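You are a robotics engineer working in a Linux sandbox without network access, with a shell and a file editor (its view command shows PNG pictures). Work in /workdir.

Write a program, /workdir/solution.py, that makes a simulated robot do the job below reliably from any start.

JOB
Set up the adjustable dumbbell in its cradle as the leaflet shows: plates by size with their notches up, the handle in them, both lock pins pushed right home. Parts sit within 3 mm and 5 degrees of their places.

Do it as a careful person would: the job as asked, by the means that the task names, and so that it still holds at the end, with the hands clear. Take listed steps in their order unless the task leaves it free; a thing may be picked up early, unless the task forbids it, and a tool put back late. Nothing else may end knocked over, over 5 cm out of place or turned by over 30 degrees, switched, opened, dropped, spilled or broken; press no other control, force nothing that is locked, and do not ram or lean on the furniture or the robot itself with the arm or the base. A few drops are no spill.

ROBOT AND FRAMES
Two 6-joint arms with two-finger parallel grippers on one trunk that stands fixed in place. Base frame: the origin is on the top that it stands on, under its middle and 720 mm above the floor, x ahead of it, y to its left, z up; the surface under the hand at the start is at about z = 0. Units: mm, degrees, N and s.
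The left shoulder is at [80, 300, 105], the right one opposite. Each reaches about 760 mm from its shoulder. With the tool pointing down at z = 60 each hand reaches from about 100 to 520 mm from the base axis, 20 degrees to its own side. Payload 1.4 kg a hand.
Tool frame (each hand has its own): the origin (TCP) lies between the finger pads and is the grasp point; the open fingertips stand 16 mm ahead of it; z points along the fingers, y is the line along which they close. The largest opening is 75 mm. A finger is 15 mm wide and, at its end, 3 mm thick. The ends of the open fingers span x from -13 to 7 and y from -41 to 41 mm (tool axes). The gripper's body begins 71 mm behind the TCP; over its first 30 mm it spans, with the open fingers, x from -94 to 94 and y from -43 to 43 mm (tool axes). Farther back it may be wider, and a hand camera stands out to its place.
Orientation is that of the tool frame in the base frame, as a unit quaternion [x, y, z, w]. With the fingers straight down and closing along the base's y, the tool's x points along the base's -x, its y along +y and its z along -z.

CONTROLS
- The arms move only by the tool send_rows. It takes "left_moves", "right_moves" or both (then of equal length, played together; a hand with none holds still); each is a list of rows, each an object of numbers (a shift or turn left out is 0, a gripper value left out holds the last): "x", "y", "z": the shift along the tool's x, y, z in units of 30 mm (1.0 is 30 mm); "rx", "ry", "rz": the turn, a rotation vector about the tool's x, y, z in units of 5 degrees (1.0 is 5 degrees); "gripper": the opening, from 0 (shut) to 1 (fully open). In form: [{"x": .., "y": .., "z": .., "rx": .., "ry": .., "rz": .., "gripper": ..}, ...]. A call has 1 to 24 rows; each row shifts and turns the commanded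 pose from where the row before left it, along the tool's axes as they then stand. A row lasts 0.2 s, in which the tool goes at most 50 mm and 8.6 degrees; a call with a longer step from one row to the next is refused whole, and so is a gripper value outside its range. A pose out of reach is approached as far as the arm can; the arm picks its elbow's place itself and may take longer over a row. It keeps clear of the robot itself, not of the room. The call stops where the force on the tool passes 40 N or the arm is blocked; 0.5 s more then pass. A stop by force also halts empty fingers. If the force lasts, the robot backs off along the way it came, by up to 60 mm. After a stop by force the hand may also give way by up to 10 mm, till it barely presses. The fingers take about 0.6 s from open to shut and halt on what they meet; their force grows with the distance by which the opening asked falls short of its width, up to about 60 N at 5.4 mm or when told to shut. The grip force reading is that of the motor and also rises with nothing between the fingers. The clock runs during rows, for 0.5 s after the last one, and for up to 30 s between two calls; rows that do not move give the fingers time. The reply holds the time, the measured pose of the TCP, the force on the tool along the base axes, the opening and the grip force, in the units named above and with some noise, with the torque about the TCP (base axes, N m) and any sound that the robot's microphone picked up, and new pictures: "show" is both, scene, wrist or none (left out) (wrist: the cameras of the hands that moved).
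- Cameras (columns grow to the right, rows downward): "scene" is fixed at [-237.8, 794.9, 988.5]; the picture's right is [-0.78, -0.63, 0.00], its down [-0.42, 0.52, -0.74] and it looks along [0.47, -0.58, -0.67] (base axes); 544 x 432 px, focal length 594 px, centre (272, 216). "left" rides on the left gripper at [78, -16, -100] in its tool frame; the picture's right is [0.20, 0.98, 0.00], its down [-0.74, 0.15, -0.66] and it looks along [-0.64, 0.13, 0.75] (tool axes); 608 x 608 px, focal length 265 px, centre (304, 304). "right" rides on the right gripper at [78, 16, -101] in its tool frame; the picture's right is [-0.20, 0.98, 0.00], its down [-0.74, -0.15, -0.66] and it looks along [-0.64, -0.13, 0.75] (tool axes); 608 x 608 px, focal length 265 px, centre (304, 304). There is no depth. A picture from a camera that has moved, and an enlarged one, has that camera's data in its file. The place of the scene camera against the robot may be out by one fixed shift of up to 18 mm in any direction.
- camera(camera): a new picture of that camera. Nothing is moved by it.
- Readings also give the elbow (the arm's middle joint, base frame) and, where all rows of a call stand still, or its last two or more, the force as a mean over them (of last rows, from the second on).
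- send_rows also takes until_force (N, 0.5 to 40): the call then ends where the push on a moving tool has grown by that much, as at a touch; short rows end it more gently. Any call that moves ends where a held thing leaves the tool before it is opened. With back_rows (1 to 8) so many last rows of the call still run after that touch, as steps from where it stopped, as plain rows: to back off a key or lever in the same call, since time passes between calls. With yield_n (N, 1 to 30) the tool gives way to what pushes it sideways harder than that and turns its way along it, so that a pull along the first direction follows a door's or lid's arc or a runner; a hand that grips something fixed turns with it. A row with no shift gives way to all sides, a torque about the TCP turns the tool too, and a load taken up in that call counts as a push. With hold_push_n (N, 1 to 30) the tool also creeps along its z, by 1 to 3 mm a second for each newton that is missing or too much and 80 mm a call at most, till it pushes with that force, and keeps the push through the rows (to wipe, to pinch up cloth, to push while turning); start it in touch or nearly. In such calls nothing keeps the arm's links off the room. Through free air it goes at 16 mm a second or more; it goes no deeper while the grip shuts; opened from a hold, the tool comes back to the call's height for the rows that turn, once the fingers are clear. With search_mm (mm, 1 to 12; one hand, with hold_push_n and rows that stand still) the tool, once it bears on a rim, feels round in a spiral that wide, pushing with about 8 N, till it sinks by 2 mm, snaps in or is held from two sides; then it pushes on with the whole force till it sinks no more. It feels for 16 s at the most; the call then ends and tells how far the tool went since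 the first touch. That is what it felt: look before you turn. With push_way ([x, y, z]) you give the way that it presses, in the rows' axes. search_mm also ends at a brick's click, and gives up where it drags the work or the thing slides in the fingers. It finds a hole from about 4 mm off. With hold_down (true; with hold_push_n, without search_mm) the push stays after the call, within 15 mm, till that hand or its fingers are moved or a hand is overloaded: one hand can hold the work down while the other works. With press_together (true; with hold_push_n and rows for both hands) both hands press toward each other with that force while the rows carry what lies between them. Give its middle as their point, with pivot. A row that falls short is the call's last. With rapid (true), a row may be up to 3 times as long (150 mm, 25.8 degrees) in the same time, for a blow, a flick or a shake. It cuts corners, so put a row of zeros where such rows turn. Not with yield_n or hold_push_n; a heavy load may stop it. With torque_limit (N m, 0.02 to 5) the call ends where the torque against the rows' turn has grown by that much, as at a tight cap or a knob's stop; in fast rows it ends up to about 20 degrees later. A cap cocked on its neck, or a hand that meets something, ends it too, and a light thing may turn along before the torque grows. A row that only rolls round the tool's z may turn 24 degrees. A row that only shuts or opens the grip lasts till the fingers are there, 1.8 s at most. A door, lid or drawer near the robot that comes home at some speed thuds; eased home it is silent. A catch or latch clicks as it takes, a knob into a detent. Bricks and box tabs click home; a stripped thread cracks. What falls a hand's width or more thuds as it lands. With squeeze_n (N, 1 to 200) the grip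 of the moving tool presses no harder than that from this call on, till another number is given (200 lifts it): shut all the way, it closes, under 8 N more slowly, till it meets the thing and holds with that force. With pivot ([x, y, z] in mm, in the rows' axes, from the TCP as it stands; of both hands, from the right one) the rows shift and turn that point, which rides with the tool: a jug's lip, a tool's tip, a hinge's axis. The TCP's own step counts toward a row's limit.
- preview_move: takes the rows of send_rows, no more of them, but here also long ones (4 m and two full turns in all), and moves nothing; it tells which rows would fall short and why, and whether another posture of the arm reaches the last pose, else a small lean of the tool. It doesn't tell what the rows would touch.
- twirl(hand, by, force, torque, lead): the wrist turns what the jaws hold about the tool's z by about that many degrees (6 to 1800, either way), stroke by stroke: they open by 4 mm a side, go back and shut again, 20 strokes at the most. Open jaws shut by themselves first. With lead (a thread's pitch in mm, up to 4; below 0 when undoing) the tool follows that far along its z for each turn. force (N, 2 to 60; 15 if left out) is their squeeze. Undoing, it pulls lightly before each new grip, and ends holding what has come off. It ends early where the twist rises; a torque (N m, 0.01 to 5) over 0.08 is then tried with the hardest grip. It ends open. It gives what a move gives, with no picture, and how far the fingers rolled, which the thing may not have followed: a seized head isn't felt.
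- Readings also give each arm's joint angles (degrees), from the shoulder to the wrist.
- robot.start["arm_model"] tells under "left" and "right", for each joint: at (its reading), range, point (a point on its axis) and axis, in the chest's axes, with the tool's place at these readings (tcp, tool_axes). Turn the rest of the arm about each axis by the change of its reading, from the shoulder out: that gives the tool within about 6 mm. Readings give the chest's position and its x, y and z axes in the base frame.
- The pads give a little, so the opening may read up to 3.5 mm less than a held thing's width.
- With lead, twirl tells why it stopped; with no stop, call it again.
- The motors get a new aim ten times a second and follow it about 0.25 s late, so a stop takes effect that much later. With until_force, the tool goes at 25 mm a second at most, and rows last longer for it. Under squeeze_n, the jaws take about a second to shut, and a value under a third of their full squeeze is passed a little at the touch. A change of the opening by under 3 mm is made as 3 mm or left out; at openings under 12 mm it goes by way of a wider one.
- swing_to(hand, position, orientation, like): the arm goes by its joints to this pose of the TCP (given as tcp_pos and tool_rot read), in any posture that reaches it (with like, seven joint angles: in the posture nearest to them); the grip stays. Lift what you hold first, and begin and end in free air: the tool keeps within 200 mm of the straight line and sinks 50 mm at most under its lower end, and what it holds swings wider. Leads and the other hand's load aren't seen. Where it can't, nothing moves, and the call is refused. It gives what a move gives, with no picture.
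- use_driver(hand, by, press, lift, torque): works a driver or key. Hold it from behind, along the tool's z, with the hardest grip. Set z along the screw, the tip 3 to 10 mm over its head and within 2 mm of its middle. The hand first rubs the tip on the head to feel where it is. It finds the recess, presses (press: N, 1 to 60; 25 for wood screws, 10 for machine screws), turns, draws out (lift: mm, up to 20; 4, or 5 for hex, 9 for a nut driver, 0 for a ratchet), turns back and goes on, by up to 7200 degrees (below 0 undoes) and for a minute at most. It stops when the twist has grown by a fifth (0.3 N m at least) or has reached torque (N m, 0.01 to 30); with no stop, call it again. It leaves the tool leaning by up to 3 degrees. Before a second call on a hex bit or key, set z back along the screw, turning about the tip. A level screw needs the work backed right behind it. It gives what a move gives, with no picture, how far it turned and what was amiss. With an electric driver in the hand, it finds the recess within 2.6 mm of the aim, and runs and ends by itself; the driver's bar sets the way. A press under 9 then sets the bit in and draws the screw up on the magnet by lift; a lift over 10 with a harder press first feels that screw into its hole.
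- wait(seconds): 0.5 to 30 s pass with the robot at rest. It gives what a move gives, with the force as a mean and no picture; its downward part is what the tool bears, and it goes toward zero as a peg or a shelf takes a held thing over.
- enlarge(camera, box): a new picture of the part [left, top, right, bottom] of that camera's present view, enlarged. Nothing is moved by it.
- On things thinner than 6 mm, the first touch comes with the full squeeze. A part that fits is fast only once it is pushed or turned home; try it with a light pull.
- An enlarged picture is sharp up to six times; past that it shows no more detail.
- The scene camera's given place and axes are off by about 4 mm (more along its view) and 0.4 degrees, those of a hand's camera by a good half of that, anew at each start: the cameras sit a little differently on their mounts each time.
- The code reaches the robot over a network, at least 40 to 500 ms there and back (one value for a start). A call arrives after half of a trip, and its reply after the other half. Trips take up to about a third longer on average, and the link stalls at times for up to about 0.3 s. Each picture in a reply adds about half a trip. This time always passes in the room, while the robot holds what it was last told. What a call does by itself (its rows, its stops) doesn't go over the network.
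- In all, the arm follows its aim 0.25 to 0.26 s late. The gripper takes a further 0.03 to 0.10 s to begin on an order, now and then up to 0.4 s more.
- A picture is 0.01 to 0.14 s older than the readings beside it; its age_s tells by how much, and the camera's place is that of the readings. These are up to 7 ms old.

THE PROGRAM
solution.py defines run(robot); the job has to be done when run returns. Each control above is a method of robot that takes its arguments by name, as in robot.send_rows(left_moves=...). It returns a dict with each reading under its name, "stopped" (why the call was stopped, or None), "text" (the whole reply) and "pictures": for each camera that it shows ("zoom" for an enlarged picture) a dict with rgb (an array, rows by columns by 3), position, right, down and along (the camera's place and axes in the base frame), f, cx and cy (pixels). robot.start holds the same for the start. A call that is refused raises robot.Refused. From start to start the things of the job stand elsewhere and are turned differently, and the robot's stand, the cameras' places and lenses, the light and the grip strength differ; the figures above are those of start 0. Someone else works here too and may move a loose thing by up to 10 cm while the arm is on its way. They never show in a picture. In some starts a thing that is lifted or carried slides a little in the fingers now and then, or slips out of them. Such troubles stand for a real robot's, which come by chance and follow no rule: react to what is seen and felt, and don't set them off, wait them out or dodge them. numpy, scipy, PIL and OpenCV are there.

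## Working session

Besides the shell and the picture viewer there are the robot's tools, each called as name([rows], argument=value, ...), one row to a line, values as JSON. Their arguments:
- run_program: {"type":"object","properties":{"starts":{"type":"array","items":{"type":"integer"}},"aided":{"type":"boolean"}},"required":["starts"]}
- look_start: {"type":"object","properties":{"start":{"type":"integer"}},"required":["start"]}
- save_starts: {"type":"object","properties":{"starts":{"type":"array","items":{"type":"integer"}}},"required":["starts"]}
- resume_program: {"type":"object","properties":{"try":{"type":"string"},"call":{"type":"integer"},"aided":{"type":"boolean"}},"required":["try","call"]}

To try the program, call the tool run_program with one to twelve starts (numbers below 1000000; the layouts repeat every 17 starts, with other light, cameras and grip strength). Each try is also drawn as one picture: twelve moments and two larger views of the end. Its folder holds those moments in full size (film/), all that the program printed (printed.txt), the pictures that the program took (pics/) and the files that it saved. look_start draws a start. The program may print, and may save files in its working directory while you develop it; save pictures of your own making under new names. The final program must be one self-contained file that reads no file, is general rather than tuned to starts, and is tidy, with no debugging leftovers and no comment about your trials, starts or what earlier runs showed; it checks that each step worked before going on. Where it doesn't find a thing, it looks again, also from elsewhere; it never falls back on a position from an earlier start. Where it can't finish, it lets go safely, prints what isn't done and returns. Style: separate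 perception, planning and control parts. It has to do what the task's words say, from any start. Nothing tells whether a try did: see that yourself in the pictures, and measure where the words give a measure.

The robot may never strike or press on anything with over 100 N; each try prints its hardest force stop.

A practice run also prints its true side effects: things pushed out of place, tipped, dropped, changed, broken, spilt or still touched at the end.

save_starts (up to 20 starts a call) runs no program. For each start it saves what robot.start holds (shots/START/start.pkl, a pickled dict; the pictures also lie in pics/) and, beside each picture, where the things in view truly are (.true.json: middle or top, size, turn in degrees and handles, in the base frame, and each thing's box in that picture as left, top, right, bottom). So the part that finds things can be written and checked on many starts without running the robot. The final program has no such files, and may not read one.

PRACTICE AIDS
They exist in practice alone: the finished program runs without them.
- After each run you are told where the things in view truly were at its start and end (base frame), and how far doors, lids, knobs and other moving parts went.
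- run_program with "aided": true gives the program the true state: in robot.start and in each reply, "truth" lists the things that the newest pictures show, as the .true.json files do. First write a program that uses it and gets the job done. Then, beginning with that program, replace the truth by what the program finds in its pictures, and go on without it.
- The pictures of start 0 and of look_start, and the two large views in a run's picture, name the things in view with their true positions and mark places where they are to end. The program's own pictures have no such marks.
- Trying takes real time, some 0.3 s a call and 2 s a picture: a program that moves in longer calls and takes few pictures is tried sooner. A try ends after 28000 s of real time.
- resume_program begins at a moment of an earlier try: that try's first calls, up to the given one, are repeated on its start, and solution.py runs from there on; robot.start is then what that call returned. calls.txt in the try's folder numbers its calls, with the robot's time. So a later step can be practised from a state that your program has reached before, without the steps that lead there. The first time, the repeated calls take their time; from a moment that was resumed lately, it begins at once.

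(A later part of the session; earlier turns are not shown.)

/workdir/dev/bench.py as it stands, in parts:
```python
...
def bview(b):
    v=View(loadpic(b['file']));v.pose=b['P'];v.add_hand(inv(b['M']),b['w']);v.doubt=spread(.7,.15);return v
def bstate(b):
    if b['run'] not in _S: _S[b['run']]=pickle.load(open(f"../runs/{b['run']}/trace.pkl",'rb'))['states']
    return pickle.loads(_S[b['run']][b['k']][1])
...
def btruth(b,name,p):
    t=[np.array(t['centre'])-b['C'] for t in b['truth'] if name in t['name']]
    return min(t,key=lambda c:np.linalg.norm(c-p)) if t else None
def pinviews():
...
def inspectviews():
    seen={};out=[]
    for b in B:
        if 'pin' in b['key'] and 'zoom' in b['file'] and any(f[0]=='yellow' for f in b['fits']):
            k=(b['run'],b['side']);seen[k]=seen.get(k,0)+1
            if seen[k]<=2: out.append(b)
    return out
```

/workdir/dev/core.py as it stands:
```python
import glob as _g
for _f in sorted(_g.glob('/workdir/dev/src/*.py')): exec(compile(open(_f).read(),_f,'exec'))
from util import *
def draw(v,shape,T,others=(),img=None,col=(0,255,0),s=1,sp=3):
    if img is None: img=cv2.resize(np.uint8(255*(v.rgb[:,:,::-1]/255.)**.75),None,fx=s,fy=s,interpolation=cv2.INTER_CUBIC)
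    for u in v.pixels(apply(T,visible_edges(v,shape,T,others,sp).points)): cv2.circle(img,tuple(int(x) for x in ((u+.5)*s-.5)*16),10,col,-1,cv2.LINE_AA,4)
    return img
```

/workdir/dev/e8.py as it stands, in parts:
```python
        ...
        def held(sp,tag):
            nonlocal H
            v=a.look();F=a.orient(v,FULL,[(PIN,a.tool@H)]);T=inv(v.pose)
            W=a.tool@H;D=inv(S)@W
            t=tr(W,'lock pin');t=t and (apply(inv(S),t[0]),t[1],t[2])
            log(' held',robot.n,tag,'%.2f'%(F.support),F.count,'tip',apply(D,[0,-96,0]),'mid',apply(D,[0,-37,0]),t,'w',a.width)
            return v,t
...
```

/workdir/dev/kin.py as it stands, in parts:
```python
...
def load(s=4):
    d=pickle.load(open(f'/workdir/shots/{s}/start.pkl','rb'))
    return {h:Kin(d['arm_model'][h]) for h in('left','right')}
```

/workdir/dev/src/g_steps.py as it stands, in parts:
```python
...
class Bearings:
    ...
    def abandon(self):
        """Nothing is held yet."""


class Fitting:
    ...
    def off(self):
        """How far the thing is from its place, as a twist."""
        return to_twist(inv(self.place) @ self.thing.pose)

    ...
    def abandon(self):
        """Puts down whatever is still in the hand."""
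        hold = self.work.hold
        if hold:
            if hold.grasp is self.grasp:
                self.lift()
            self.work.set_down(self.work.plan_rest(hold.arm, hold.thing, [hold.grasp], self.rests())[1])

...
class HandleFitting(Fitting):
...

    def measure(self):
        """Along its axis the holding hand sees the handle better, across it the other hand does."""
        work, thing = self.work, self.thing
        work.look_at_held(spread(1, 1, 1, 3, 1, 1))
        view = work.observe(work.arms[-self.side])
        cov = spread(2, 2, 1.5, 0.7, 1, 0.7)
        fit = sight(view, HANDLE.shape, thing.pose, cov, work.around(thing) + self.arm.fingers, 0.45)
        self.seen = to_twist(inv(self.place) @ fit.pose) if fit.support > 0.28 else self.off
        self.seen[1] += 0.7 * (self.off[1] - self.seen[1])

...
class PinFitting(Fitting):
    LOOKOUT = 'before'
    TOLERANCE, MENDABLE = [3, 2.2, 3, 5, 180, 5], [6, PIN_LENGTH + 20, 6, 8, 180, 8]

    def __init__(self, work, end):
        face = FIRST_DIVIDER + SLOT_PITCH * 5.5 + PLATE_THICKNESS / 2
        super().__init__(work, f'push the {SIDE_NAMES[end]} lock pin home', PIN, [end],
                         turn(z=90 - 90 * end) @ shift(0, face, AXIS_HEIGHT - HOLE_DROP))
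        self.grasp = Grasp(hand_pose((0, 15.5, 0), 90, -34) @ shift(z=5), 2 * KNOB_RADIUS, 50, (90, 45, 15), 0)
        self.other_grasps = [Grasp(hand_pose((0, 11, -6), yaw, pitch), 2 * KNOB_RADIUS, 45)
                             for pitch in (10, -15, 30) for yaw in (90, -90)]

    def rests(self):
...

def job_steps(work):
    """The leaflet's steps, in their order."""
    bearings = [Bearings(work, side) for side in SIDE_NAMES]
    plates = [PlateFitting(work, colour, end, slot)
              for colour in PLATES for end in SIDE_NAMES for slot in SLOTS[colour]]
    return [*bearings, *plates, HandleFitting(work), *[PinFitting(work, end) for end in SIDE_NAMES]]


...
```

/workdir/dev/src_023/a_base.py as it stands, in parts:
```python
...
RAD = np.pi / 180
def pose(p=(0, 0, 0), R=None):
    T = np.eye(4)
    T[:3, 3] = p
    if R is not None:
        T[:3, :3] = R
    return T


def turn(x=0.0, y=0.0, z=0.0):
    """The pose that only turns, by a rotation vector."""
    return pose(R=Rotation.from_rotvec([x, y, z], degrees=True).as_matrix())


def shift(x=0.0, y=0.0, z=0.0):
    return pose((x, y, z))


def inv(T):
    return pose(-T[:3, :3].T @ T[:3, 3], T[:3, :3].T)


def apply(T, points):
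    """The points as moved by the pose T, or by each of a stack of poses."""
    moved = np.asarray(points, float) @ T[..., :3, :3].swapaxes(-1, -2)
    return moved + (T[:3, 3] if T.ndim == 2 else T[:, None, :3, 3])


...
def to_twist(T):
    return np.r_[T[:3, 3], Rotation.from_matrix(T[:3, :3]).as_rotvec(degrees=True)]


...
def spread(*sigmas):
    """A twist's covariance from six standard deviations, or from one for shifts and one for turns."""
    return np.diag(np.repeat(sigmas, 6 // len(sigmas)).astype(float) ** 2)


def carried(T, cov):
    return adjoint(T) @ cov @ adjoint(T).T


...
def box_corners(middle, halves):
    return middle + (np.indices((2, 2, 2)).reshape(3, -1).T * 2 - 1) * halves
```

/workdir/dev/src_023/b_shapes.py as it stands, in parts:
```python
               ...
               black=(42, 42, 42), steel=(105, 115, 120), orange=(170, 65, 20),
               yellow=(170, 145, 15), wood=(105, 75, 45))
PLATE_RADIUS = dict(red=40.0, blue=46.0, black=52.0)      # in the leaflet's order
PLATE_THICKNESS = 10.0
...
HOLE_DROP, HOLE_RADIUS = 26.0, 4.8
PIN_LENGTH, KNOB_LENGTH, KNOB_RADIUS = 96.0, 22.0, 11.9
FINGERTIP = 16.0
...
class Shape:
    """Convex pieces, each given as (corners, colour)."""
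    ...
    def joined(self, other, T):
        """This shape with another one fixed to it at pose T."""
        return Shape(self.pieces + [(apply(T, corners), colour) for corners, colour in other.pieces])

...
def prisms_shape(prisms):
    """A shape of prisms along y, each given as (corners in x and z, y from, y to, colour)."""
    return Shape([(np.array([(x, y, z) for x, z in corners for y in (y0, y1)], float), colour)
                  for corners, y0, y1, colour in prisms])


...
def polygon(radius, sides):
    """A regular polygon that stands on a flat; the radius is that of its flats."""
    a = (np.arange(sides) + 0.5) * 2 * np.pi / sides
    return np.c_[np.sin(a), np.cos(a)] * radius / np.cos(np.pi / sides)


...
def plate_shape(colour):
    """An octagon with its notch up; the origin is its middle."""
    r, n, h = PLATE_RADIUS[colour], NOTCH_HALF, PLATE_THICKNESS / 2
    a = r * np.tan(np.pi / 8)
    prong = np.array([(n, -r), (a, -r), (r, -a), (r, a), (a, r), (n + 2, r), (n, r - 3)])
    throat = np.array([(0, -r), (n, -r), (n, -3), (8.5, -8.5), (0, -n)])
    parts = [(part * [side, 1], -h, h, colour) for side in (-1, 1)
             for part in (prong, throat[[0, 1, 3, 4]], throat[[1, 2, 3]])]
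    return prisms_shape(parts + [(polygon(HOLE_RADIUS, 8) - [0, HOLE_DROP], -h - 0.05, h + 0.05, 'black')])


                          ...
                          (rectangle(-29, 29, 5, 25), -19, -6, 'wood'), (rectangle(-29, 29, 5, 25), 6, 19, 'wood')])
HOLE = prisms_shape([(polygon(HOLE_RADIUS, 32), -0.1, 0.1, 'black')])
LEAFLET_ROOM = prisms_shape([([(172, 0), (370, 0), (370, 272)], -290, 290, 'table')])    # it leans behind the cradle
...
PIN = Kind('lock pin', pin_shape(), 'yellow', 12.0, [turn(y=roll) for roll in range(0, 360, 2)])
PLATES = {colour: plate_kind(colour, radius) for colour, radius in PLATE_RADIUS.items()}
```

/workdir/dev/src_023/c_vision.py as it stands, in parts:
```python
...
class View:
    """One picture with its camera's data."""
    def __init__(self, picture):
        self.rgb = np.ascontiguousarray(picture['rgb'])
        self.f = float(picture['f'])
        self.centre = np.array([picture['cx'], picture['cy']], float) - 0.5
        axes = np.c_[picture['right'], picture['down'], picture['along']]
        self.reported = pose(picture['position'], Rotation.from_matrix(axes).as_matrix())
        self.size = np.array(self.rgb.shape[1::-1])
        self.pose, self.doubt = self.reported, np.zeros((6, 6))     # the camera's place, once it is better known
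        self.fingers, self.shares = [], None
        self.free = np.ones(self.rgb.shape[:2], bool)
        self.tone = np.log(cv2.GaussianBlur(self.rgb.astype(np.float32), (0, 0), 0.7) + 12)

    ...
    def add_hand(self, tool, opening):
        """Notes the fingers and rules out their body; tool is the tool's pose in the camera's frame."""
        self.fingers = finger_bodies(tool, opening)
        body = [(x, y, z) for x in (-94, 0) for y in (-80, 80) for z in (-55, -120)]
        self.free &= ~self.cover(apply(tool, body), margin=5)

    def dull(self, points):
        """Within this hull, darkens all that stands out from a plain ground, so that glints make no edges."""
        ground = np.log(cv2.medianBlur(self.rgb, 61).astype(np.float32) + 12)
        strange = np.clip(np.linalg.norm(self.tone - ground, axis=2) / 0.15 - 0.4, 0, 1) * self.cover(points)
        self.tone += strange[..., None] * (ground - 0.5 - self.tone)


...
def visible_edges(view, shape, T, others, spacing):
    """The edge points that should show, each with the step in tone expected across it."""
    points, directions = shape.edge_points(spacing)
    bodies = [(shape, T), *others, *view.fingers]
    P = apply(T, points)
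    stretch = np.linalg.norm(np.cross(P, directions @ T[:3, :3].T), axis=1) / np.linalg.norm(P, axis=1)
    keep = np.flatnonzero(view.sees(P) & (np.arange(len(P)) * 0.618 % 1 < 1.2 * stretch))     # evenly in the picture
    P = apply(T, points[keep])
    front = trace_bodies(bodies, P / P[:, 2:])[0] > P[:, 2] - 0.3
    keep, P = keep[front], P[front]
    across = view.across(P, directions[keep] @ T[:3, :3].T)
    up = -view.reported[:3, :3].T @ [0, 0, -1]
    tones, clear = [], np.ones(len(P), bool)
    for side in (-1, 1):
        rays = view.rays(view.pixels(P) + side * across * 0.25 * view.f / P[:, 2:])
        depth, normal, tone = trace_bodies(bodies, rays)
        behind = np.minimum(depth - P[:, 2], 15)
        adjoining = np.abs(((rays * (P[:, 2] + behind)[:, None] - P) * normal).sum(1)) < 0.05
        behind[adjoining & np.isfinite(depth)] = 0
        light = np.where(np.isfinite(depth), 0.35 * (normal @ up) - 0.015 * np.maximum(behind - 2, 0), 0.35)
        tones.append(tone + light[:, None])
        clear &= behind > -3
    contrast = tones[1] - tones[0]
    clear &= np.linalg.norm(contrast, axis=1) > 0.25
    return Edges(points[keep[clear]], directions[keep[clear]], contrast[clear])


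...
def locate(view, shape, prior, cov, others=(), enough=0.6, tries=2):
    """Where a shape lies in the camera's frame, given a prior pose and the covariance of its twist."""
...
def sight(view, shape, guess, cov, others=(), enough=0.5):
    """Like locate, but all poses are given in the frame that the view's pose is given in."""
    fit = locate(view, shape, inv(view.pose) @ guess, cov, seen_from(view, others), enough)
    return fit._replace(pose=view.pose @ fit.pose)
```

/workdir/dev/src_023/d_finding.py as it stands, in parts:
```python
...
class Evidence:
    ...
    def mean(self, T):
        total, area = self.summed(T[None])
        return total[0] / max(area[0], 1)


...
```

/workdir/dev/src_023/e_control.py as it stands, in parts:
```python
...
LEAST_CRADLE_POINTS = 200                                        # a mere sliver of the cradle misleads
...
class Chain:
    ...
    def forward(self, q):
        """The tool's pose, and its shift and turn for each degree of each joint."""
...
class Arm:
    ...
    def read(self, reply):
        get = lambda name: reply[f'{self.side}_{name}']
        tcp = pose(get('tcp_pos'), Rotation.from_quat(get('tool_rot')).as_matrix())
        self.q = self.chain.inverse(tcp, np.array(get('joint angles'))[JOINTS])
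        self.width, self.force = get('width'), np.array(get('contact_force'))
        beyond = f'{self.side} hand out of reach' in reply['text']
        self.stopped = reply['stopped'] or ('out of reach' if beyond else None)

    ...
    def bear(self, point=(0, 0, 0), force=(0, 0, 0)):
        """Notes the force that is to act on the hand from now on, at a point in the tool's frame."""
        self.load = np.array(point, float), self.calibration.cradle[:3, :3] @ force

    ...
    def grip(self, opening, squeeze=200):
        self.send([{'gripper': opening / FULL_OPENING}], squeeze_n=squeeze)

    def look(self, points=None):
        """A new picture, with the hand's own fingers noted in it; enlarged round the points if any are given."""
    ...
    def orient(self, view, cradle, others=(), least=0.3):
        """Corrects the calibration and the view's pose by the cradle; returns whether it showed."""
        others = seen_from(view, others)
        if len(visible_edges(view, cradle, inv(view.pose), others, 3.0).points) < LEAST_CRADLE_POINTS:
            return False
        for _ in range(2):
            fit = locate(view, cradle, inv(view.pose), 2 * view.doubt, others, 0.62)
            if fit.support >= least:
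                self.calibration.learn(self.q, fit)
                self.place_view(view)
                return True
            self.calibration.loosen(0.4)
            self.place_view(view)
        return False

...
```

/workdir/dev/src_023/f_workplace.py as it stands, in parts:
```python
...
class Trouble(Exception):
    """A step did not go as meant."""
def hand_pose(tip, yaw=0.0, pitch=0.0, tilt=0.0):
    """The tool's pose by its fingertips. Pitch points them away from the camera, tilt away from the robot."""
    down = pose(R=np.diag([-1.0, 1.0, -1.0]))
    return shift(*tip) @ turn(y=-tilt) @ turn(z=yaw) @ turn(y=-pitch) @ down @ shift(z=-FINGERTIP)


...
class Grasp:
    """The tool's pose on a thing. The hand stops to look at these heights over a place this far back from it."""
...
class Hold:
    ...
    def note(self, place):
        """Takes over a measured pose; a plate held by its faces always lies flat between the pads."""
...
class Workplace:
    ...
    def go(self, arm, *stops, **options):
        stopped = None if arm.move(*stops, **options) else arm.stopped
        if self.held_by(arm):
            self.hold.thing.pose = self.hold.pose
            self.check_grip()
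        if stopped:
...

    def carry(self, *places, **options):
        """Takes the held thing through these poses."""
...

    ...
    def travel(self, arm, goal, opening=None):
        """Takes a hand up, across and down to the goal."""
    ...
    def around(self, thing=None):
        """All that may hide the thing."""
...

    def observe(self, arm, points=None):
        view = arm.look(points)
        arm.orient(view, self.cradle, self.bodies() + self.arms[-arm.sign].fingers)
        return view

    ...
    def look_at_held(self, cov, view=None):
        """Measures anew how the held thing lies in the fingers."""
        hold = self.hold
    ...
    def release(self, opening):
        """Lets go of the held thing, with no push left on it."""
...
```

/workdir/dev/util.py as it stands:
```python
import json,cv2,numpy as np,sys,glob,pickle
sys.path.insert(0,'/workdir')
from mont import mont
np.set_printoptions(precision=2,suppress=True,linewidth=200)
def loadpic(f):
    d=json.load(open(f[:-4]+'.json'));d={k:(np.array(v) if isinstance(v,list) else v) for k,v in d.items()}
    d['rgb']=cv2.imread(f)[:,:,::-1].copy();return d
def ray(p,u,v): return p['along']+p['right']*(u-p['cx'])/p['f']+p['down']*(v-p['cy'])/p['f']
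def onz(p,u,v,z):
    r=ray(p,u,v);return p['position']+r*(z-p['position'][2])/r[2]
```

```bash
cd /workdir/dev; export OMP_NUM_THREADS=1 OPENBLAS_NUM_THREADS=1; awk '/== push the left/{f=1} f' ../runs/024_start203/log.txt | grep -E " go|black" | sed -n 8,24p | cut -c1-120; cat > t_fr2.py <<'P'
from core import *
np.set_printoptions(precision=2,suppress=True,linewidth=200,sign=' ')
D=pickle.load(open('fr.pkl','rb'))
for run,side in(('024_start203','left'),('024_start203','right'),('024_start206','right')):
    ch,S=D[run,side];print(run,side)
    k0=[k for k,s in enumerate(S) if 20<s['w']<25 and s['n']>330 and s['rows']>1 and abs(S[k-1]['w']-s['w'])<1][0]
    for s in S[k0+2:k0+8]: print(s['n'],s['rows'],'dq',s['q']-s['q0'],'slack',s['A'][-1]-s['q'])
    T,r=ch.forward(s['q']);tip=T[:3,:3]@[60,0,90];print(s['q'].round(),'\n',r[:3]+np.cross(r[3:].T*RAD,tip).T)
P
python3 -W ignore t_fr2.py
```

```text
  go 374 l [-56. 336.  64.] err [ 0.3  0.5  0.8 -0.   0.   0.5] F [-0.3 -0.5 -0.4] w 22.5 
  go 376 l [ -1. 289.  67.] err [-0.3 -0.8  0.1  0.1  0.4 -0.1] F [-1.5 -0.6  0.2] w 22.5 
  go 378 l [ -1. 284.  45.] err [-1.6  0.5 -1.2  0.1  0.2  0.2] F [0.3 1.3 0.5] w 22.5 
  sight 379 black 0.73 86 [ -0.  157.8  36.3  -0.    0.   -0. ] true-est [  0.  -60.8  25.7] y-90.0 t0
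  go 380 l [ -1. 282.  45.] err [ 0.7  1.7 -1.1 -0.1 -0.2  0. ] F [-1.1  0.  -0.8] w 22.5 
  sight 381 black 0.70 86 [  0.1 157.8  36.2  -0.    0.   -0. ] true-est [ -0.1 -60.8  25.8] y-90.0 t0
  go 382 l [ -0. 262.  45.] err [-0.5  0.4 -0.4  0.   0.5  0.3] F [ 0.7  0.5 -1.2] w 22.5 
  go 384 l [ -0. 234.  45.] err [-0.1  1.  -0.3  0.3  0.4  0.4] F [ 1.6  0.8 -1. ] w 22.5 
  go 386 l [ -0. 204.  45.] err [ 0.4  0.9 -0.4  0.5  0.3  0.1] F [ 1.1  0.8 -1.4] w 22.5 
  go 388 l [ -0. 178.  45.] err [-0.1  2.2 -0.1  0.4  0.5  0.3] F [0.8 4.2 0.1] w 22.5 
  go 390 l [ -0. 178.  45.] err [-0.4  2.4 -0.3  0.2  0.4  0.2] F [-0.1  5.5  0.4] w 22.5 
  go 392 l [ -0. 178.  45.] err [-0.3  1.4 -0.2 -0.1  0.3  0.3] F [ 0.6 13.3  1.1] w 22.5 
  go 396 l [ -1. 207.  70.] err [0.8 0.5 2.1 0.  0.1 0. ] F [1.4 0.1 0. ] w 34.5 
  go 398 l [ -1. 201. 159.] err [ 0.3  1.5  0.3  0.1 -0.4 -0.1] F [-0.4 -0.1  0. ] w 34.5 
  go 400 l [-29. 181. 236.] err [-1.9 -0.3 -0.6 -0.2  0.3 -0.2] F [-0.1  0.7  1. ] w 74.4 
  go 402 r [-103. -270.  166.] err [ 0.6  0.4 -2.2 -0.2  0.4 -0.4] F [0.2 0.2 1.2] w 75.0 
  go 404 r [-118. -346.  110.] err [ 1.   1.1  0.4 -0.4 -0.3 -0.1] F [-1.2  0.1  0.4] w 49.8 
024_start203 left
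376 9 dq [13.65  3.66 -6.06 -4.71 -3.44 14.71] slack [ 0.02  0.31 -0.41 -0.25 -0.82  0.18]
378 8 dq [ 0.68  1.11  4.66 -5.85 -0.38  0.58] slack [ 0.27  0.45  0.33 -0.01 -0.88  0.22]
380 4 dq [ 0.14  0.03 -0.2  -0.28 -0.34 -0.02] slack [ 0.14  0.11 -0.67  0.12 -0.76 -0.3 ]
382 8 dq [ 3.91 -1.99  2.18 -2.35 -0.57  4.93] slack [ 0.29 -1.17  0.56 -0.19 -0.89  0.18]
384 9 dq [ 5.41 -2.3   2.41 -3.95 -0.58  6.54] slack [ 0.29 -1.03  0.61 -0.15 -1.14  0.07]
386 9 dq [ 6.1  -1.57  1.68 -4.17 -0.35  7.  ] slack [ 0.19 -1.19  0.86 -0.32 -1.26  0.29]
[ -3.  11. 123.  47.  55.  87.] 
 [[-3.76 -1.68 -6.19 -3.93 -0.24  1.81]
 [-5.07 -0.09 -0.33 -0.21  2.64  0.03]
 [-0.   -4.52 -3.6   0.18 -4.03  0.  ]]
024_start203 right
415 10 dq [13.01  2.87 -4.99 -3.79 -4.81 12.92] slack [-0.09  0.06 -0.06 -0.16 -0.95  0.29]
417 8 dq [ 1.11  1.02  4.22 -5.49 -0.34  1.38] slack [-0.19  0.34  0.55  0.08 -1.16 -0.04]
419 5 dq [ 0.4   0.34 -1.27  0.78 -0.55  0.11] slack [-0.08 -0.16  0.11  0.37 -1.01  0.15]
421 4 dq [ 0.28 -0.52  1.17 -1.   -0.25  0.34] slack [-0.13 -1.38  0.88 -0.15 -0.94  0.14]
423 8 dq [ 2.93 -1.98  2.2  -2.16 -0.66  3.54] slack [ 0.   -1.46  1.1  -0.27 -1.15  0.15]
425 9 dq [ 5.32 -2.89  3.66 -4.26 -1.    6.02] slack [-0.18 -1.15  0.86  0.22 -1.28 -0.12]
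[-16.  16. 118.  56.  58.  72.] 
 [[-2.48 -1.76 -6.01 -3.89 -1.43  1.81]
 [ 5.07  0.52  1.76  1.14 -2.61 -0.04]
 [ 0.   -3.82 -2.56  1.25 -3.76 -0.  ]]
024_start206 right
389 10 dq [12.03  1.69 -2.63 -3.77 -5.16 11.64] slack [ 0.38  0.04 -0.54 -0.06 -0.74  0.63]
391 8 dq [ 0.91  0.99  3.65 -5.01  0.16  0.95] slack [ 0.31  0.15  0.6  -0.26  0.03  0.72]
393 4 dq [ 0.4  -0.59 -0.02  0.12 -0.2   0.57] slack [ 0.11 -1.1  -0.4   0.65 -0.96  0.57]
395 8 dq [ 2.76 -2.43  4.   -2.75 -1.25  3.36] slack [ 0.3  -1.09  0.37 -0.05 -0.75  0.25]
397 9 dq [ 4.43 -3.03  4.4  -3.84 -1.57  4.78] slack [ 0.26 -1.12  0.3   0.19 -0.48  0.33]
399 9 dq [ 5.04 -3.38  4.28 -4.1  -1.36  5.93] slack [ 0.36 -0.88  0.04  0.48 -0.5   0.07]
[-20.  17. 116.  58.  58.  70.] 
 [[-2.14 -1.69 -5.81 -3.73 -1.75  1.81]
 [ 5.14  0.63  2.16  1.39 -2.45 -0.11]
 [ 0.   -3.72 -2.34  1.47 -3.72 -0.03]]
```

```bash
cd /workdir/dev; export OMP_NUM_THREADS=1 OPENBLAS_NUM_THREADS=1; python3 - <<'P'
def sub(p,a,b):
    s=open(p).read();assert s.count(a)==1,(p,a,s.count(a));open(p,'w').write(s.replace(a,b))
sub('src/c_vision.py',"""        self.fingers, self.shares = [], None
""","""        self.fingers, self.shares = [], None
        self.wary = False                # whether only those edges count that a shadow can't mimic or shift
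""")
sub('src/c_vision.py',"""    tones, clear = [], np.ones(len(P), bool)
""","""    tones, lights, clear = [], [], np.ones(len(P), bool)
""")
sub('src/c_vision.py',"""        light = np.where(np.isfinite(depth), 0.35 * (normal @ up) - 0.015 * np.maximum(behind - 2, 0), 0.35)
        tones.append(tone + light[:, None])
        clear &= behind > -3
    contrast = tones[1] - tones[0]
    clear &= np.linalg.norm(contrast, axis=1) > 0.25
""","""        lights.append(np.where(np.isfinite(depth), 0.35 * (normal @ up) - 0.015 * np.maximum(behind - 2, 0), 0.35))
        tones.append(tone)
        clear &= behind > -3
    contrast = tones[1] - tones[0] + (lights[1] - lights[0])[:, None]
    clear &= np.linalg.norm(contrast, axis=1) > 0.25
    if view.wary:
        clear &= (tones[0] != tones[1]).any(1) & (np.abs(apply(view.pose, P)[:, 2]) > 3.5)
        tint = contrast - contrast.mean(1, keepdims=True)
        contrast = np.where(np.linalg.norm(tint, axis=1, keepdims=True) > 0.5, tint, contrast)
""")
sub('src/b_shapes.py',"yellow=(170, 145, 15), wood=(105, 75, 45))","yellow=(170, 145, 15), wood=(105, 75, 45), dark_red=(50, 12, 14))")
sub('src/b_shapes.py',"HOLE = prisms_shape([(polygon(HOLE_RADIUS, 32), -0.1, 0.1, 'black')])","HOLE = prisms_shape([(polygon(HOLE_RADIUS, 32), -0.1, 0.1, 'dark_red')])")
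sub('src/b_shapes.py',"[(polygon(HOLE_RADIUS, 8) - [0, HOLE_DROP], -h - 0.05, h + 0.05, 'black')]","[(polygon(HOLE_RADIUS - 0.4, 8) - [0, HOLE_DROP], -h - 0.05, h + 0.05, 'black')]")
P
cat > t_w5.py <<'P'
from bench import *
import time
def cradle(b,e):
    ps=[p for p in bstate(b)['pieces'] if not(p[1]=='black' and len(p[0])==64)]
    return Shape(ps).joined(HOLE,turn(z=90-90*e)@shift(0,157.8,36))
if sys.argv[1]=='deep':
  PV=[(b,H) for b,H in pinviews() if b['run'][:3]=='024' and b['n']<450]
  for b,H in PV:
    v=bview(b);v.wary=True;e=1 if b['side']=='left' else -1;cr=cradle(b,e);p0=apply(v.pose@H,[0,-37,0]);t0=time.time()
    f=locate(v,cr,inv(v.pose),carried(v.pose,spread(1.5,.4)),[(PIN.shape,H)],.5,1);v.pose=inv(f.pose);p=apply(v.pose@H,[0,-37,0]);t=btruth(b,'pin',p)
    print(b['run'][-3:],b['side'][0],b['n'],'y %.0f'%(abs(p[1])-121),b['orient'],'%.2f'%f.support,f.count,(t-p0).round(1),(t-p).round(1),'%.1fs'%(time.time()-t0),flush=True)
else:
  for b in inspectviews():
    v=bview(b);v.wary=True;e=1 if b['side']=='left' else -1;home=turn(z=90-90*e)@shift(0,157.8,36);cr=cradle(b,e)
    f=locate(v,cr,inv(v.pose),carried(v.pose,spread(1.5,.4)),[(PIN.shape,inv(v.pose)@home)],.5,1);v.pose=inv(f.pose)
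    h=sight(v,PIN.shape,home,spread(0.7, 4, 0.7, 0.5, 0.1, 0.5),[(cr,np.eye(4))]);p=apply(h.pose,[0,-37,0]);t=btruth(b,'pin',p)
    print(b['run'][-3:],b['side'][0],b['n'],'%.2f'%f.support,f.count,'pin %.2f'%h.support,h.count,'off %.1f'%(abs(p[1])-120.8),'true',abs(t[1])-120.8,flush=True)
P
(python3 -W ignore t_w5.py deep > /tmp/o1 &  python3 -W ignore t_w5.py insp > /tmp/o2; wait); cat /tmp/o1 /tmp/o2
```

```text
202 l 355 y 112 (0.69, 347, '') 0.65 173 [-0.4 -0.7 -1.7] [-0.5 -0.9 -1.8] 0.2s
202 l 357 y 104 (0.7, 315, '') 0.73 168 [-1.6 -0.9 -0.8] [-1.8 -1.2 -1.1] 0.1s
202 l 359 y 103 (0.67, 329, '') 0.69 178 [-1.3 -0.3 -1.2] [-1.3 -0.5 -1.3] 0.1s
202 l 361 y 101 (0.67, 339, '') 0.68 179 [-1.3 -0.2 -1.4] [-1.4 -0.5 -1.5] 0.1s
202 l 363 y 99 (0.67, 332, '') 0.68 177 [-1.  -0.2 -1. ] [-1.1 -0.4 -1.2] 0.1s
202 l 365 y 95 (0.59, 326, '') 0.60 175 [-0.7  0.2  1.9] [-0.7 -0.3  1.8] 0.1s
202 l 367 y 113 (0.64, 283, '') 0.72 131 [-0.8 -0.3  1.7] [-0.6 -0.6  2. ] 0.1s
202 l 371 y 112 (0.68, 326, '') 0.68 162 [-0.6  0.1 -1.6] [-0.7 -0.3 -1.7] 0.1s
202 l 373 y 104 (0.64, 306, '') 0.70 160 [-0.8  0.1 -1.8] [-0.8 -0.4 -2.1] 0.1s
202 l 375 y 104 (0.62, 310, '') 0.69 162 [-0.8 -0.1 -1.4] [-0.8 -0.6 -1.4] 0.1s
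202 l 377 y 101 (0.62, 317, '') 0.67 167 [-0.2 -0.5 -1.9] [-0.1 -1.  -2. ] 0.1s
202 l 379 y 100 (0.62, 318, '') 0.65 166 [-0.5 -0.3 -0.7] [-0.6 -0.8 -0.9] 0.1s
202 l 381 y 84 (0.61, 350, '') 0.60 169 [-0.9 -0.3 -1.3] [-1.1 -0.8 -1.4] 0.1s
202 l 383 y 56 (0.58, 436, '') 0.48 209 [ 0.3 -0.  -0.4] [-0.  -0.6 -0.8] 0.7s
202 l 385 y 26 (0.49, 540, '') 0.42 240 [-0.5 -0.5 -1.3] [-0.9 -0.8 -2. ] 1.2s
202 l 387 y -0 (0.42, 580, '') 0.43 291 [ 0.3  0.1 -0.9] [ 0.2  0.1 -1.1] 0.9s
202 l 389 y -0 (0.42, 572, '') 0.44 290 [ 0.2  0.2 -1. ] [ 0.5  0.1 -0.7] 1.3s
202 l 391 y -0 (0.43, 571, '') 0.45 290 [ 0.1  0.2 -1. ] [ 0.4  0.1 -0.8] 1.3s
202 r 414 y 113 (0.33, 336, '') 0.68 166 [ 0.4 -2.  -0.8] [-0.  -0.7  0.5] 0.1s
202 r 416 y 105 (0.33, 316, '') 0.66 166 [ 0.8 -2.3 -0.9] [ 0.1 -0.9  0.8] 0.1s
202 r 418 y 104 (0.35, 326, '') 0.67 169 [-0.  -1.9 -1.8] [-0.5 -0.4 -0.1] 0.1s
202 r 420 y 85 (0.34, 342, '') 0.60 179 [ 0.3 -2.8 -1.8] [-0.5 -1.3  0.5] 0.2s
202 r 422 y 56 (0.3, 417, '') 0.47 214 [-0.8 -2.  -1.5] [-0.5 -0.6  0.1] 0.8s
202 r 424 y 27 (0.29, 519, 'FAILED') 0.47 224 [-0.3 -2.2 -1.5] [ 0.2 -1.1 -0.1] 1.0s
202 r 426 y 1 (0.4, 542, '') 0.39 260 [-0.3 -0.5 -1. ] [ 0.2 -0.9 -0.5] 1.4s
202 r 428 y -1 (0.42, 546, '') 0.39 277 [-0.2  0.5 -1.2] [ 0.3 -0.1 -0.6] 1.7s
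202 r 430 y -1 (0.41, 544, '') 0.37 272 [-0.2  0.4 -0.3] [ 0.2 -0.1  0.2] 1.4s
203 l 377 y 110 (0.68, 344, '') 0.71 136 [-0.7 -0.7 -1.7] [-0.7 -0.6 -1.2] 0.1s
203 l 379 y 103 (0.7, 308, '') 0.73 162 [-0.1 -0.9 -1.1] [-0.  -0.8 -0.8] 0.1s
203 l 381 y 102 (0.68, 317, '') 0.74 168 [-0.1 -0.2 -0.7] [-0.  -0.1 -0.5] 0.1s
203 l 383 y 81 (0.67, 360, '') 0.67 177 [-0.4 -0.  -0.1] [-0.2  0.1  0.3] 0.1s
203 l 385 y 54 (0.65, 452, '') 0.53 227 [-0.4  0.5 -0. ] [-0.7  0.1 -0.5] 0.2s
203 l 387 y 24 (0.58, 548, '') 0.51 241 [-0.5  0.4  0.1] [-0.4  0.4  0.1] 0.3s
203 l 389 y -0 (0.46, 551, '') 0.48 273 [-0.1  0.3 -0.6] [ 0.1  0.4 -0.6] 1.0s
203 l 391 y -1 (0.47, 554, '') 0.49 275 [-1.1  0.3 -0.7] [-0.7  0.6 -0.5] 0.9s
203 l 393 y -1 (0.47, 557, '') 0.49 274 [-1.  -0.5 -0.6] [-0.7 -0.4 -0.4] 1.3s
203 r 416 y 113 (0.39, 321, '') 0.63 157 [-0.8 -3.  -0.7] [-0.3 -1.5  0.7] 0.1s
203 r 418 y 105 (0.4, 276, '') 0.60 107 [-0.4 -1.5 -0.5] [-0.2 -1.2  0.8] 0.1s
203 r 420 y 103 (0.52, 311, '') 0.60 163 [ 0.4 -1.9  0.6] [ 0.7 -2.   1.3] 0.1s
203 r 422 y 100 (0.57, 311, '') 0.64 159 [ 0.1 -2.   1.8] [ 0.1 -2.4  2.5] 0.1s
203 r 424 y 85 (0.45, 344, '') 0.61 171 [-0.4 -1.9  0.8] [-0.4 -1.5  0.9] 0.1s
203 r 426 y 56 (0.34, 416, '') 0.52 202 [-0.2 -2.1 -0.5] [-0.2 -1.1  0.1] 0.2s
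203 r 428 y 27 (0.38, 531, '') 0.43 231 [-0.  -2.  -0.7] [-0.2 -1.  -0.6] 0.9s
203 r 430 y 2 (0.38, 546, '') 0.41 277 [ 0.  -1.9 -0.2] [-0.1 -1.2 -0.8] 1.7s
203 r 432 y -1 (0.39, 560, '') 0.40 295 [ 0.1 -1.   0.3] [-0.1 -0.1 -0.2] 1.6s
203 r 434 y -1 (0.4, 551, '') 0.40 284 [ 0.1 -0.9  0.2] [-0.1 -0.1 -0.2] 1.7s
205 l 358 y 111 (0.67, 355, '') 0.63 173 [-1.  -1.5 -3.5] [-1.  -1.4 -3.4] 0.1s
205 l 360 y 103 (0.62, 333, '') 0.60 180 [-1.1 -1.8 -3.2] [-1.1 -1.9 -3.2] 0.1s
205 l 362 y 103 (0.62, 336, '') 0.58 182 [-0.9 -0.8 -3.3] [-1.  -0.9 -3.2] 0.1s
205 l 364 y 79 (0.58, 352, '') 0.52 153 [-0.8 -1.5 -2.2] [-0.7 -1.5 -1.9] 0.2s
205 l 366 y 51 (0.58, 466, '') 0.47 223 [-0.8 -1.  -2.5] [-0.6 -0.8 -1.8] 0.8s
205 l 368 y 23 (0.47, 548, '') 0.43 232 [-0.7 -0.8 -1.3] [-0.6 -0.7 -0.4] 0.9s
205 l 370 y 0 (0.38, 557, '') 0.42 276 [ 0.1 -0.  -1.4] [-0. -0. -1.] 1.2s
205 l 372 y -0 (0.41, 555, '') 0.43 278 [ 0.1 -0.9 -1. ] [-0.  -1.  -0.7] 0.9s
205 l 374 y -0 (0.41, 556, '') 0.41 302 [-0.  -0.9 -0.9] [-0.2 -0.9 -0.7] 1.0s
205 r 397 y 113 (0.34, 322, '') 0.74 158 [ 0.5 -2.1 -0.2] [-0.2 -0.7  1.5] 0.1s
205 r 399 y 106 (0.36, 309, '') 0.73 129 [-0.3 -2.5 -0.6] [-0.9 -1.4  1.1] 0.1s
205 r 401 y 104 (0.52, 309, '') 0.74 164 [-1.1 -0.5  0.9] [-1.1 -0.7  1.6] 0.1s
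205 r 403 y 100 (0.56, 312, '') 0.74 155 [-1.2 -1.3  0.8] [-1.2 -1.3  1.1] 0.1s
205 r 405 y 83 (0.37, 337, '') 0.54 169 [-0.7 -2.6 -0.9] [-0.9 -1.2  1.1] 0.1s
205 r 407 y 55 (0.33, 418, '') 0.52 204 [ 0.  -1.9 -0.6] [-0.7 -0.5  1.3] 0.2s
205 r 409 y 25 (0.37, 531, '') 0.43 235 [-0.9 -1.1  0.7] [-0.8 -0.3  1. ] 1.5s
205 r 411 y -1 (0.32, 530, '') 0.40 276 [-0.7 -1.9  0.7] [-0.9 -1.1  0. ] 0.9s
205 r 413 y -1 (0.35, 542, '') 0.40 288 [-0.7 -1.1  0.5] [-0.9 -0.2 -0. ] 1.5s
205 r 415 y -1 (0.35, 538, '') 0.41 278 [-0.8 -1.3  0.3] [-0.8 -0.2  0. ] 1.3s
206 l 347 y 111 (0.69, 340, '') 0.71 163 [-1.1 -0.8 -2.3] [-1.2 -1.  -2.3] 0.1s
206 l 349 y 104 (0.66, 308, '') 0.71 162 [-1.1 -1.4 -1.4] [-1.2 -1.7 -1.7] 0.1s
206 l 351 y 104 (0.66, 314, '') 0.72 168 [-0.3 -1.4 -1.4] [-0.2 -1.6 -1.4] 0.1s
206 l 353 y 101 (0.67, 313, '') 0.71 165 [-0.9 -0.9 -1.5] [-1.  -1.1 -1.6] 0.1s
206 l 355 y 100 (0.64, 331, '') 0.70 165 [-0.7 -1.  -1.2] [-0.8 -1.3 -1.3] 0.1s
206 l 357 y 82 (0.63, 342, '') 0.64 162 [-0.3 -1.  -1.4] [-0.3 -1.1 -1.4] 0.1s
206 l 359 y 54 (0.64, 443, '') 0.55 215 [-1.  -0.8 -1.4] [-1.1 -0.9 -1.5] 0.2s
206 l 361 y 24 (0.52, 548, '') 0.44 240 [-0.3 -0.2 -2.2] [-0.3 -0.1 -1.7] 1.1s
206 l 363 y -0 (0.4, 574, '') 0.42 280 [-0.1 -0.9 -2.1] [-0.2 -0.9 -1.4] 1.5s
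206 l 365 y -0 (0.41, 567, '') 0.44 276 [-0.2 -0.9 -2. ] [-0.2 -0.9 -1.2] 1.5s
206 l 367 y -0 (0.4, 574, '') 0.44 278 [-0.2 -0.8 -2. ] [-0.3 -0.8 -1.3] 1.2s
206 r 390 y 112 (0.36, 309, '') 0.53 157 [-0.4 -0.6 -2.7] [-1.4  1.  -1.6] 0.1s
206 r 392 y 105 (0.38, 305, '') 0.65 129 [-0.4 -1.  -2. ] [-1.2  0.4 -1.1] 0.1s
206 r 394 y 104 (0.37, 312, '') 0.56 163 [ 0.2 -0.4 -3.2] [-0.7  1.1 -2. ] 0.1s
206 r 396 y 83 (0.36, 328, '') 0.55 160 [-0.8 -0.5 -3.1] [-1.3  1.  -1. ] 0.1s
206 r 398 y 55 (0.35, 422, '') 0.46 223 [-1.2 -1.1 -2. ] [-1.1  0.1 -0.6] 0.7s
206 r 400 y 26 (0.31, 526, '') 0.43 223 [ 0.7 -1.9  0.8] [ 0.   0.8 -0.4] 1.5s
206 r 402 y 3 (0.31, 562, '') 0.26 274 [ 2.3 -2.   1.4] [2.  0.3 1.3] 0.9s
206 r 404 y -0 (0.29, 545, 'FAILED') 0.27 300 [ 1.8 -3.3  1. ] [ 2.1 -0.4  2.3] 1.3s
206 r 406 y 0 (0.32, 549, '') 0.38 289 [ 1.5 -1.9  0.7] [ 0.   0.2 -1.2] 1.6s
101 l 432 0.31 236 pin 0.71 25 off -0.0 true 0.20000000000000284
101 r 474 0.30 221 pin 0.57 24 off -0.2 true -0.7999999999999972
103 l 367 0.38 216 pin 0.56 23 off -0.1 true -0.7999999999999972
103 r 406 0.36 214 pin 0.80 19 off -0.6 true 0.20000000000000284
105 l 368 0.33 221 pin 0.72 27 off 0.7 true 0.20000000000000284
105 r 407 0.33 212 pin 0.67 25 off -0.2 true 0.20000000000000284
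109 l 385 0.31 224 pin 0.54 25 off 0.0 true -0.7999999999999972
109 r 426 0.23 219 pin 0.74 23 off -0.7 true -0.7999999999999972
111 l 375 0.34 215 pin 0.53 20 off -1.8 true 0.20000000000000284
111 r 420 0.17 214 pin 0.57 23 off -0.7 true 0.20000000000000284
112 l 371 0.33 223 pin 0.68 26 off 0.6 true 0.20000000000000284
112 r 408 0.32 225 pin 0.57 26 off 0.3 true 0.20000000000000284
104 l 389 0.32 235 pin 0.75 26 off -0.0 true -0.7999999999999972
104 r 430 0.27 223 pin 0.48 21 off -2.0 true 0.20000000000000284
108 l 458 0.30 252 pin 0.51 28 off 1.0 true 0.20000000000000284
108 r 559 0.37 237 pin 0.00 27 off -0.0 true 83.2
202 l 395 0.35 215 pin 0.61 20 off -1.8 true -0.7999999999999972
202 r 434 0.15 206 pin 0.43 22 off -0.6 true 0.20000000000000284
202 r 441 0.32 222 pin 0.54 30 off -0.1 true -0.7999999999999972
203 l 397 0.39 220 pin 0.69 27 off 0.0 true 0.20000000000000284
203 r 438 0.28 226 pin 0.62 26 off -0.0 true 0.20000000000000284
205 l 378 0.30 234 pin 0.66 21 off -1.4 true -0.7999999999999972
205 r 419 0.27 226 pin 0.59 24 off -0.0 true 0.20000000000000284
206 l 371 0.32 229 pin 0.65 26 off 0.4 true 0.20000000000000284
206 r 410 0.32 219 pin 0.46 26 off 0.4 true 0.20000000000000284
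206 r 417 0.32 214 pin 0.52 29 off 0.2 true -0.7999999999999972
```

```bash
cd /workdir/dev; export OMP_NUM_THREADS=1 OPENBLAS_NUM_THREADS=1; python3 - <<'P'
def sub(p,a,b):
    s=open(p).read();assert s.count(a)==1,(p,a,s.count(a));open(p,'w').write(s.replace(a,b))
p='src/g_steps.py';s=open(p).read()
a=s.index("    def measure(self):\n        \"\"\"Takes the pin over the bare bench");b=s.index("def job_steps(work):")
new='''    def observe(self):
        """The cradle's ends may lie in shadow, so the picture is read warily."""
        return self.work.observe(self.arm, wary=True)

    def measure(self):
        """Takes the pin over the bare bench, where its outline shows well, and measures how it is held."""
        work, hold, pads = self.work, self.work.hold, shift(y=self.GRIP_POINT)
        work.carry(self.place @ shift(-55 * self.side, PIN_LENGTH + 75, 20), pace=15)
        view = self.arm.look()
        view.dull(apply(inv(view.pose) @ hold.pose, box_corners((0, -65, 0), (14, 57, 0))))
        work.look_at_held(spread(2, 3, 3, 1.5, 0.1, 1.5), view)
        fits = [sight(view, PIN.shape, hold.pose @ pads @ turn(x=swing) @ inv(pads), spread(1, 0.5), enough=0)
                for swing in sorted(np.arange(-12, 12.1, 1.5), key=abs)]
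        best = max(fits, key=lambda fit: fit.support)
        hold.note(best.pose if best.support > fits[0].support + 0.02 else hold.pose)
        if abs((self.grasp.pose @ hold.inhand)[2, 1]) > np.sin(8 * RAD):
            self.abandon()
            raise Trouble('the pin has turned in the fingers')

    def sight_hole(self, view, hole):
        """Where the hole shows in the plate's face, from where it should be; the given place if it doesn't show."""
        plate = (PLATES['red'].blocks, self.place @ shift(0, -PLATE_THICKNESS / 2, HOLE_DROP))
        fit = sight(view, HOLE, self.place, spread(2, 0.05, 2, 0.05, 0.05, 0.05), [plate, (PIN.shape, self.thing.pose)])
        return (inv(self.place) @ fit.pose)[:3, 3] if fit.support > 0.45 and fit.count > 30 else hole

    def bring(self, *tips, **options):
        """Takes the tip through these points, given from the mouth of the hole, and looks."""
        self.work.carry(*[self.place @ shift(x, y + PIN_LENGTH, z) for x, y, z in tips], **options)
        return self.observe()

    def enter(self):
        """Puts the tip into the hole and returns the hole's place.

        One camera can't tell well how far off the tip is, so it comes along the line of sight, where that
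        doesn't matter. Each try has a run-up, since the joints are steadiest when they keep their direction.
        """
        hole = np.zeros(3)
        for _ in range(4):
            self.measure()
            self.bring((0, 15, 22), pace=12)
            view = self.bring((0, 12, 0), pace=6)
            hole = self.sight_hole(view, hole)
            line = (inv(self.place) @ view.pose)[:3, 3] - self.tip
            line /= line[1]
            for _ in range(6):
                self.bring(hole + 20 * line, pace=8, free=False)
                hole = self.sight_hole(self.bring(hole + 6 * line, pace=4), hole)
                if np.linalg.norm(self.tip - hole - self.tip[1] * line) < 1.3:
                    break
            self.bring(hole - 2.5 * line, hole - [0, 10, 0], pace=3, free=False)
            if self.tip[1] < -6:
                return hole
            self.bring(hole + [0, 20, 0], pace=8)
        raise Trouble('the pin does not find its hole')

    def put_in(self):
        work, arm = self.work, self.arm
        work.cradle = work.cradle.joined(HOLE, self.place)
        if self.thing.strayed:
            work.travel(arm, self.place @ shift(0, PIN_LENGTH + 75, 20) @ inv(work.hold.inhand))
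        hole = self.enter()
        for depth in (40, 70, PIN_LENGTH - 2):
            self.bring(hole - [0, depth, 0], pace=5, free=False)
            if self.tip[1] > 22 - depth:
                raise Trouble('the pin sticks in its hole')
        work.release(50)
        self.thing.strayed = False
        self.back_off()
        self.mend()

    def back_off(self):
        tool = self.arm.tool
        self.work.go(self.arm, shift(y=self.side * 20) @ tool, shift(0, self.side * 45, 12) @ tool, pace=6)

    def inspect(self):
        cov = spread(0.7, 4, 0.7, 0.5, 0.1, 0.5)
        return sight(self.observe(), PIN.shape, self.thing.pose, cov, self.work.around(self.thing))

    def mend(self):
        """Pushes the pin right home, with the shut fingertips on its knob."""
        work, arm = self.work, self.arm

        def tip(gap):
            return self.place @ hand_pose((0, KNOB_LENGTH + 6 + gap, -4), 90, -34)
        arm.grip(0)
        work.go(arm, tip(self.off[1] + 12), pace=8)
        self.observe()
        work.go(arm, tip(0), pace=4, free=False)
        arm.bear((0, 0, FINGERTIP), (0, self.side * self.PUSH, 0))
        try:
            work.go(arm, tip(0), pace=4, free=False)
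        finally:
            arm.bear()
        self.thing.pose = self.place
        self.back_off()


'''
s=s[:a]+new+s[b:]
open(p,'w').write(s)
sub(p,"""[6, PIN_LENGTH + 20, 6, 8, 180, 8]
""","""[6, PIN_LENGTH + 20, 6, 8, 180, 8]
    GRIP_POINT, PUSH = 15.5, 14.0
""")
sub(p,"""        self.grasp = Grasp(hand_pose((0, 15.5, 0), 90, -34) @ shift(z=5), 2 * KNOB_RADIUS, 50, (90, 45, 15), 0)
""","""        tool = hand_pose((0, self.GRIP_POINT, 0), 90, -34) @ shift(z=5)
        self.grasp = Grasp(tool, 2 * KNOB_RADIUS, 50, (90, 45, 15), 0)
""")
sub('src/f_workplace.py',"""    def observe(self, arm, points=None):
        view = arm.look(points)
""","""    def observe(self, arm, points=None, wary=False):
        view = arm.look(points)
        view.wary = wary
""")
sub('src/e_control.py',"""        if len(visible_edges(view, cradle, inv(view.pose), others, 3.0).points) < LEAST_CRADLE_POINTS:
            return False""","""        count = len(visible_edges(view, cradle, inv(view.pose), others, 3.0).points)
        if count < LEAST_CRADLE_POINTS * (0.45 if view.wary else 1):
            return False""")
P
awk 'length>120 {print FILENAME": "FNR}' src/*.py
cat > t_piv.py <<'P'
from show import *
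for run,ns,side in(('023_start203',(428,444,459,471,484,573),'left'),('023_start203',(613,),'right'),('023_start201',(390,),'left'),('023_start201',(431,),'right')):
    b=[b for b in pickle.load(open('bench.pkl','rb')) if b['run']=='024_start203' and b['side']==side][-1];M=b['M']
    G=hand_pose((0,15.5,0),90,-34)@shift(z=5);H=inv(G);pads=shift(y=15.5)
    for n in ns:
        v=View(loadpic(f'../runs/{run}/pics/{n}_{side}.png'));v.pose=M;v.add_hand(inv(M),22.6)
        v.dull(apply(inv(v.pose)@H,box_corners((0,-65,0),(14,57,0))))
        f=sight(v,PIN.shape,H,spread(2,3,3,1.5,.1,1.5),enough=.42);H=f.pose
        fits=[sight(v,PIN.shape,H@pads@turn(x=a)@inv(pads),spread(1,.5),enough=0) for a in sorted(np.arange(-12,12.1,1.5),key=abs)]
        best=max(fits,key=lambda f:f.support);H1=best.pose if best.support>fits[0].support+.02 else H
        print(run,n,'%.2f'%f.support,to_twist(G@H).round(1),'->','%.2f'%best.support,to_twist(G@H1).round(1),'tip',apply(G@H1,[0,-96,0]).round(1),np.round([f.support for f in fits],2)[np.argsort(sorted(np.arange(-12,12.1,1.5),key=abs))]);H=H1
P
python3 -W ignore t_piv.py
```

```text
023_start203 428 0.86 [ 0.8  0.6 -0.8 -0.1  0.   0.8] -> 0.87 [ 0.8  0.6 -0.8 -0.1  0.   0.8] tip [  2.3 -95.4  -0.6] [0.52 0.59 0.61 0.65 0.71 0.77 0.8  0.83 0.87 0.87 0.84 0.82 0.72 0.67 0.63 0.6  0.56]
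023_start203 444 0.84 [ 0.4  1.   0.5 -0.8 -0.  -1. ] -> 0.85 [ 0.4  1.   0.5 -0.8 -0.  -1. ] tip [ -1.3 -95.    1.8] [0.52 0.54 0.6  0.66 0.73 0.77 0.85 0.82 0.84 0.83 0.78 0.74 0.68 0.64 0.61 0.58 0.56]
023_start203 459 0.80 [ 0.5  1.3  2.  -1.3 -0.  -1.4] -> 0.85 [ 0.7  0.9  3.5 -5.8  0.1 -1. ] tip [ -0.9 -94.6  13.2] [0.57 0.61 0.68 0.72 0.8  0.85 0.82 0.8  0.8  0.77 0.74 0.72 0.67 0.64 0.6  0.58 0.54]
023_start203 471 0.78 [ 0.6  1.7  5.2 -6.5  0.1 -2. ] -> 0.78 [ 0.6  1.7  5.2 -6.5  0.1 -2. ] tip [ -2.6 -93.6  16.1] [0.54 0.56 0.63 0.66 0.69 0.76 0.76 0.76 0.78 0.74 0.69 0.67 0.64 0.62 0.62 0.61 0.59]
023_start203 484 0.64 [ 0.3  1.7  5.1 -6.6  0.  -2.8] -> 0.72 [  0.7   0.9   7.7 -15.5   0.3  -2.3] tip [ -2.9 -91.5  33.4] [0.64 0.65 0.72 0.7  0.67 0.64 0.63 0.62 0.65 0.64 0.63 0.61 0.57 0.57 0.56 0.59 0.58]
023_start203 573 0.44 [  1.5   1.7   6.5 -15.3   0.7   0.6] -> 0.68 [ 0.6  1.7  3.2 -3.3  0.8  0.3] tip [  1.1 -94.1   8.8] [0.31 0.33 0.36 0.37 0.38 0.38 0.41 0.44 0.46 0.48 0.51 0.54 0.56 0.57 0.63 0.65 0.68]
023_start203 613 0.88 [-0.7  0.2 -1.   0.6 -0.  -0.4] -> 0.89 [-0.7  0.2 -1.   0.6 -0.  -0.4] tip [ -1.4 -95.8  -1.9] [0.57 0.59 0.63 0.65 0.67 0.72 0.77 0.8  0.89 0.82 0.83 0.73 0.68 0.65 0.6  0.56 0.54]
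023_start201 390 0.83 [ 2.1  2.1 -0.6  0.   0.   0.2] -> 0.83 [ 2.1  2.1 -0.6  0.   0.   0.2] tip [  2.4 -93.9  -0.7] [0.54 0.54 0.59 0.63 0.67 0.72 0.75 0.77 0.83 0.79 0.76 0.73 0.67 0.63 0.6  0.58 0.54]
023_start201 431 0.86 [ 1.1  0.8 -0.5  0.4 -0.   0.9] -> 0.86 [ 1.1  0.8 -0.5  0.4 -0.   0.9] tip [  2.5 -95.1  -1.2] [0.56 0.58 0.61 0.64 0.67 0.74 0.78 0.81 0.86 0.8  0.77 0.71 0.69 0.68 0.64 0.64 0.59]
```

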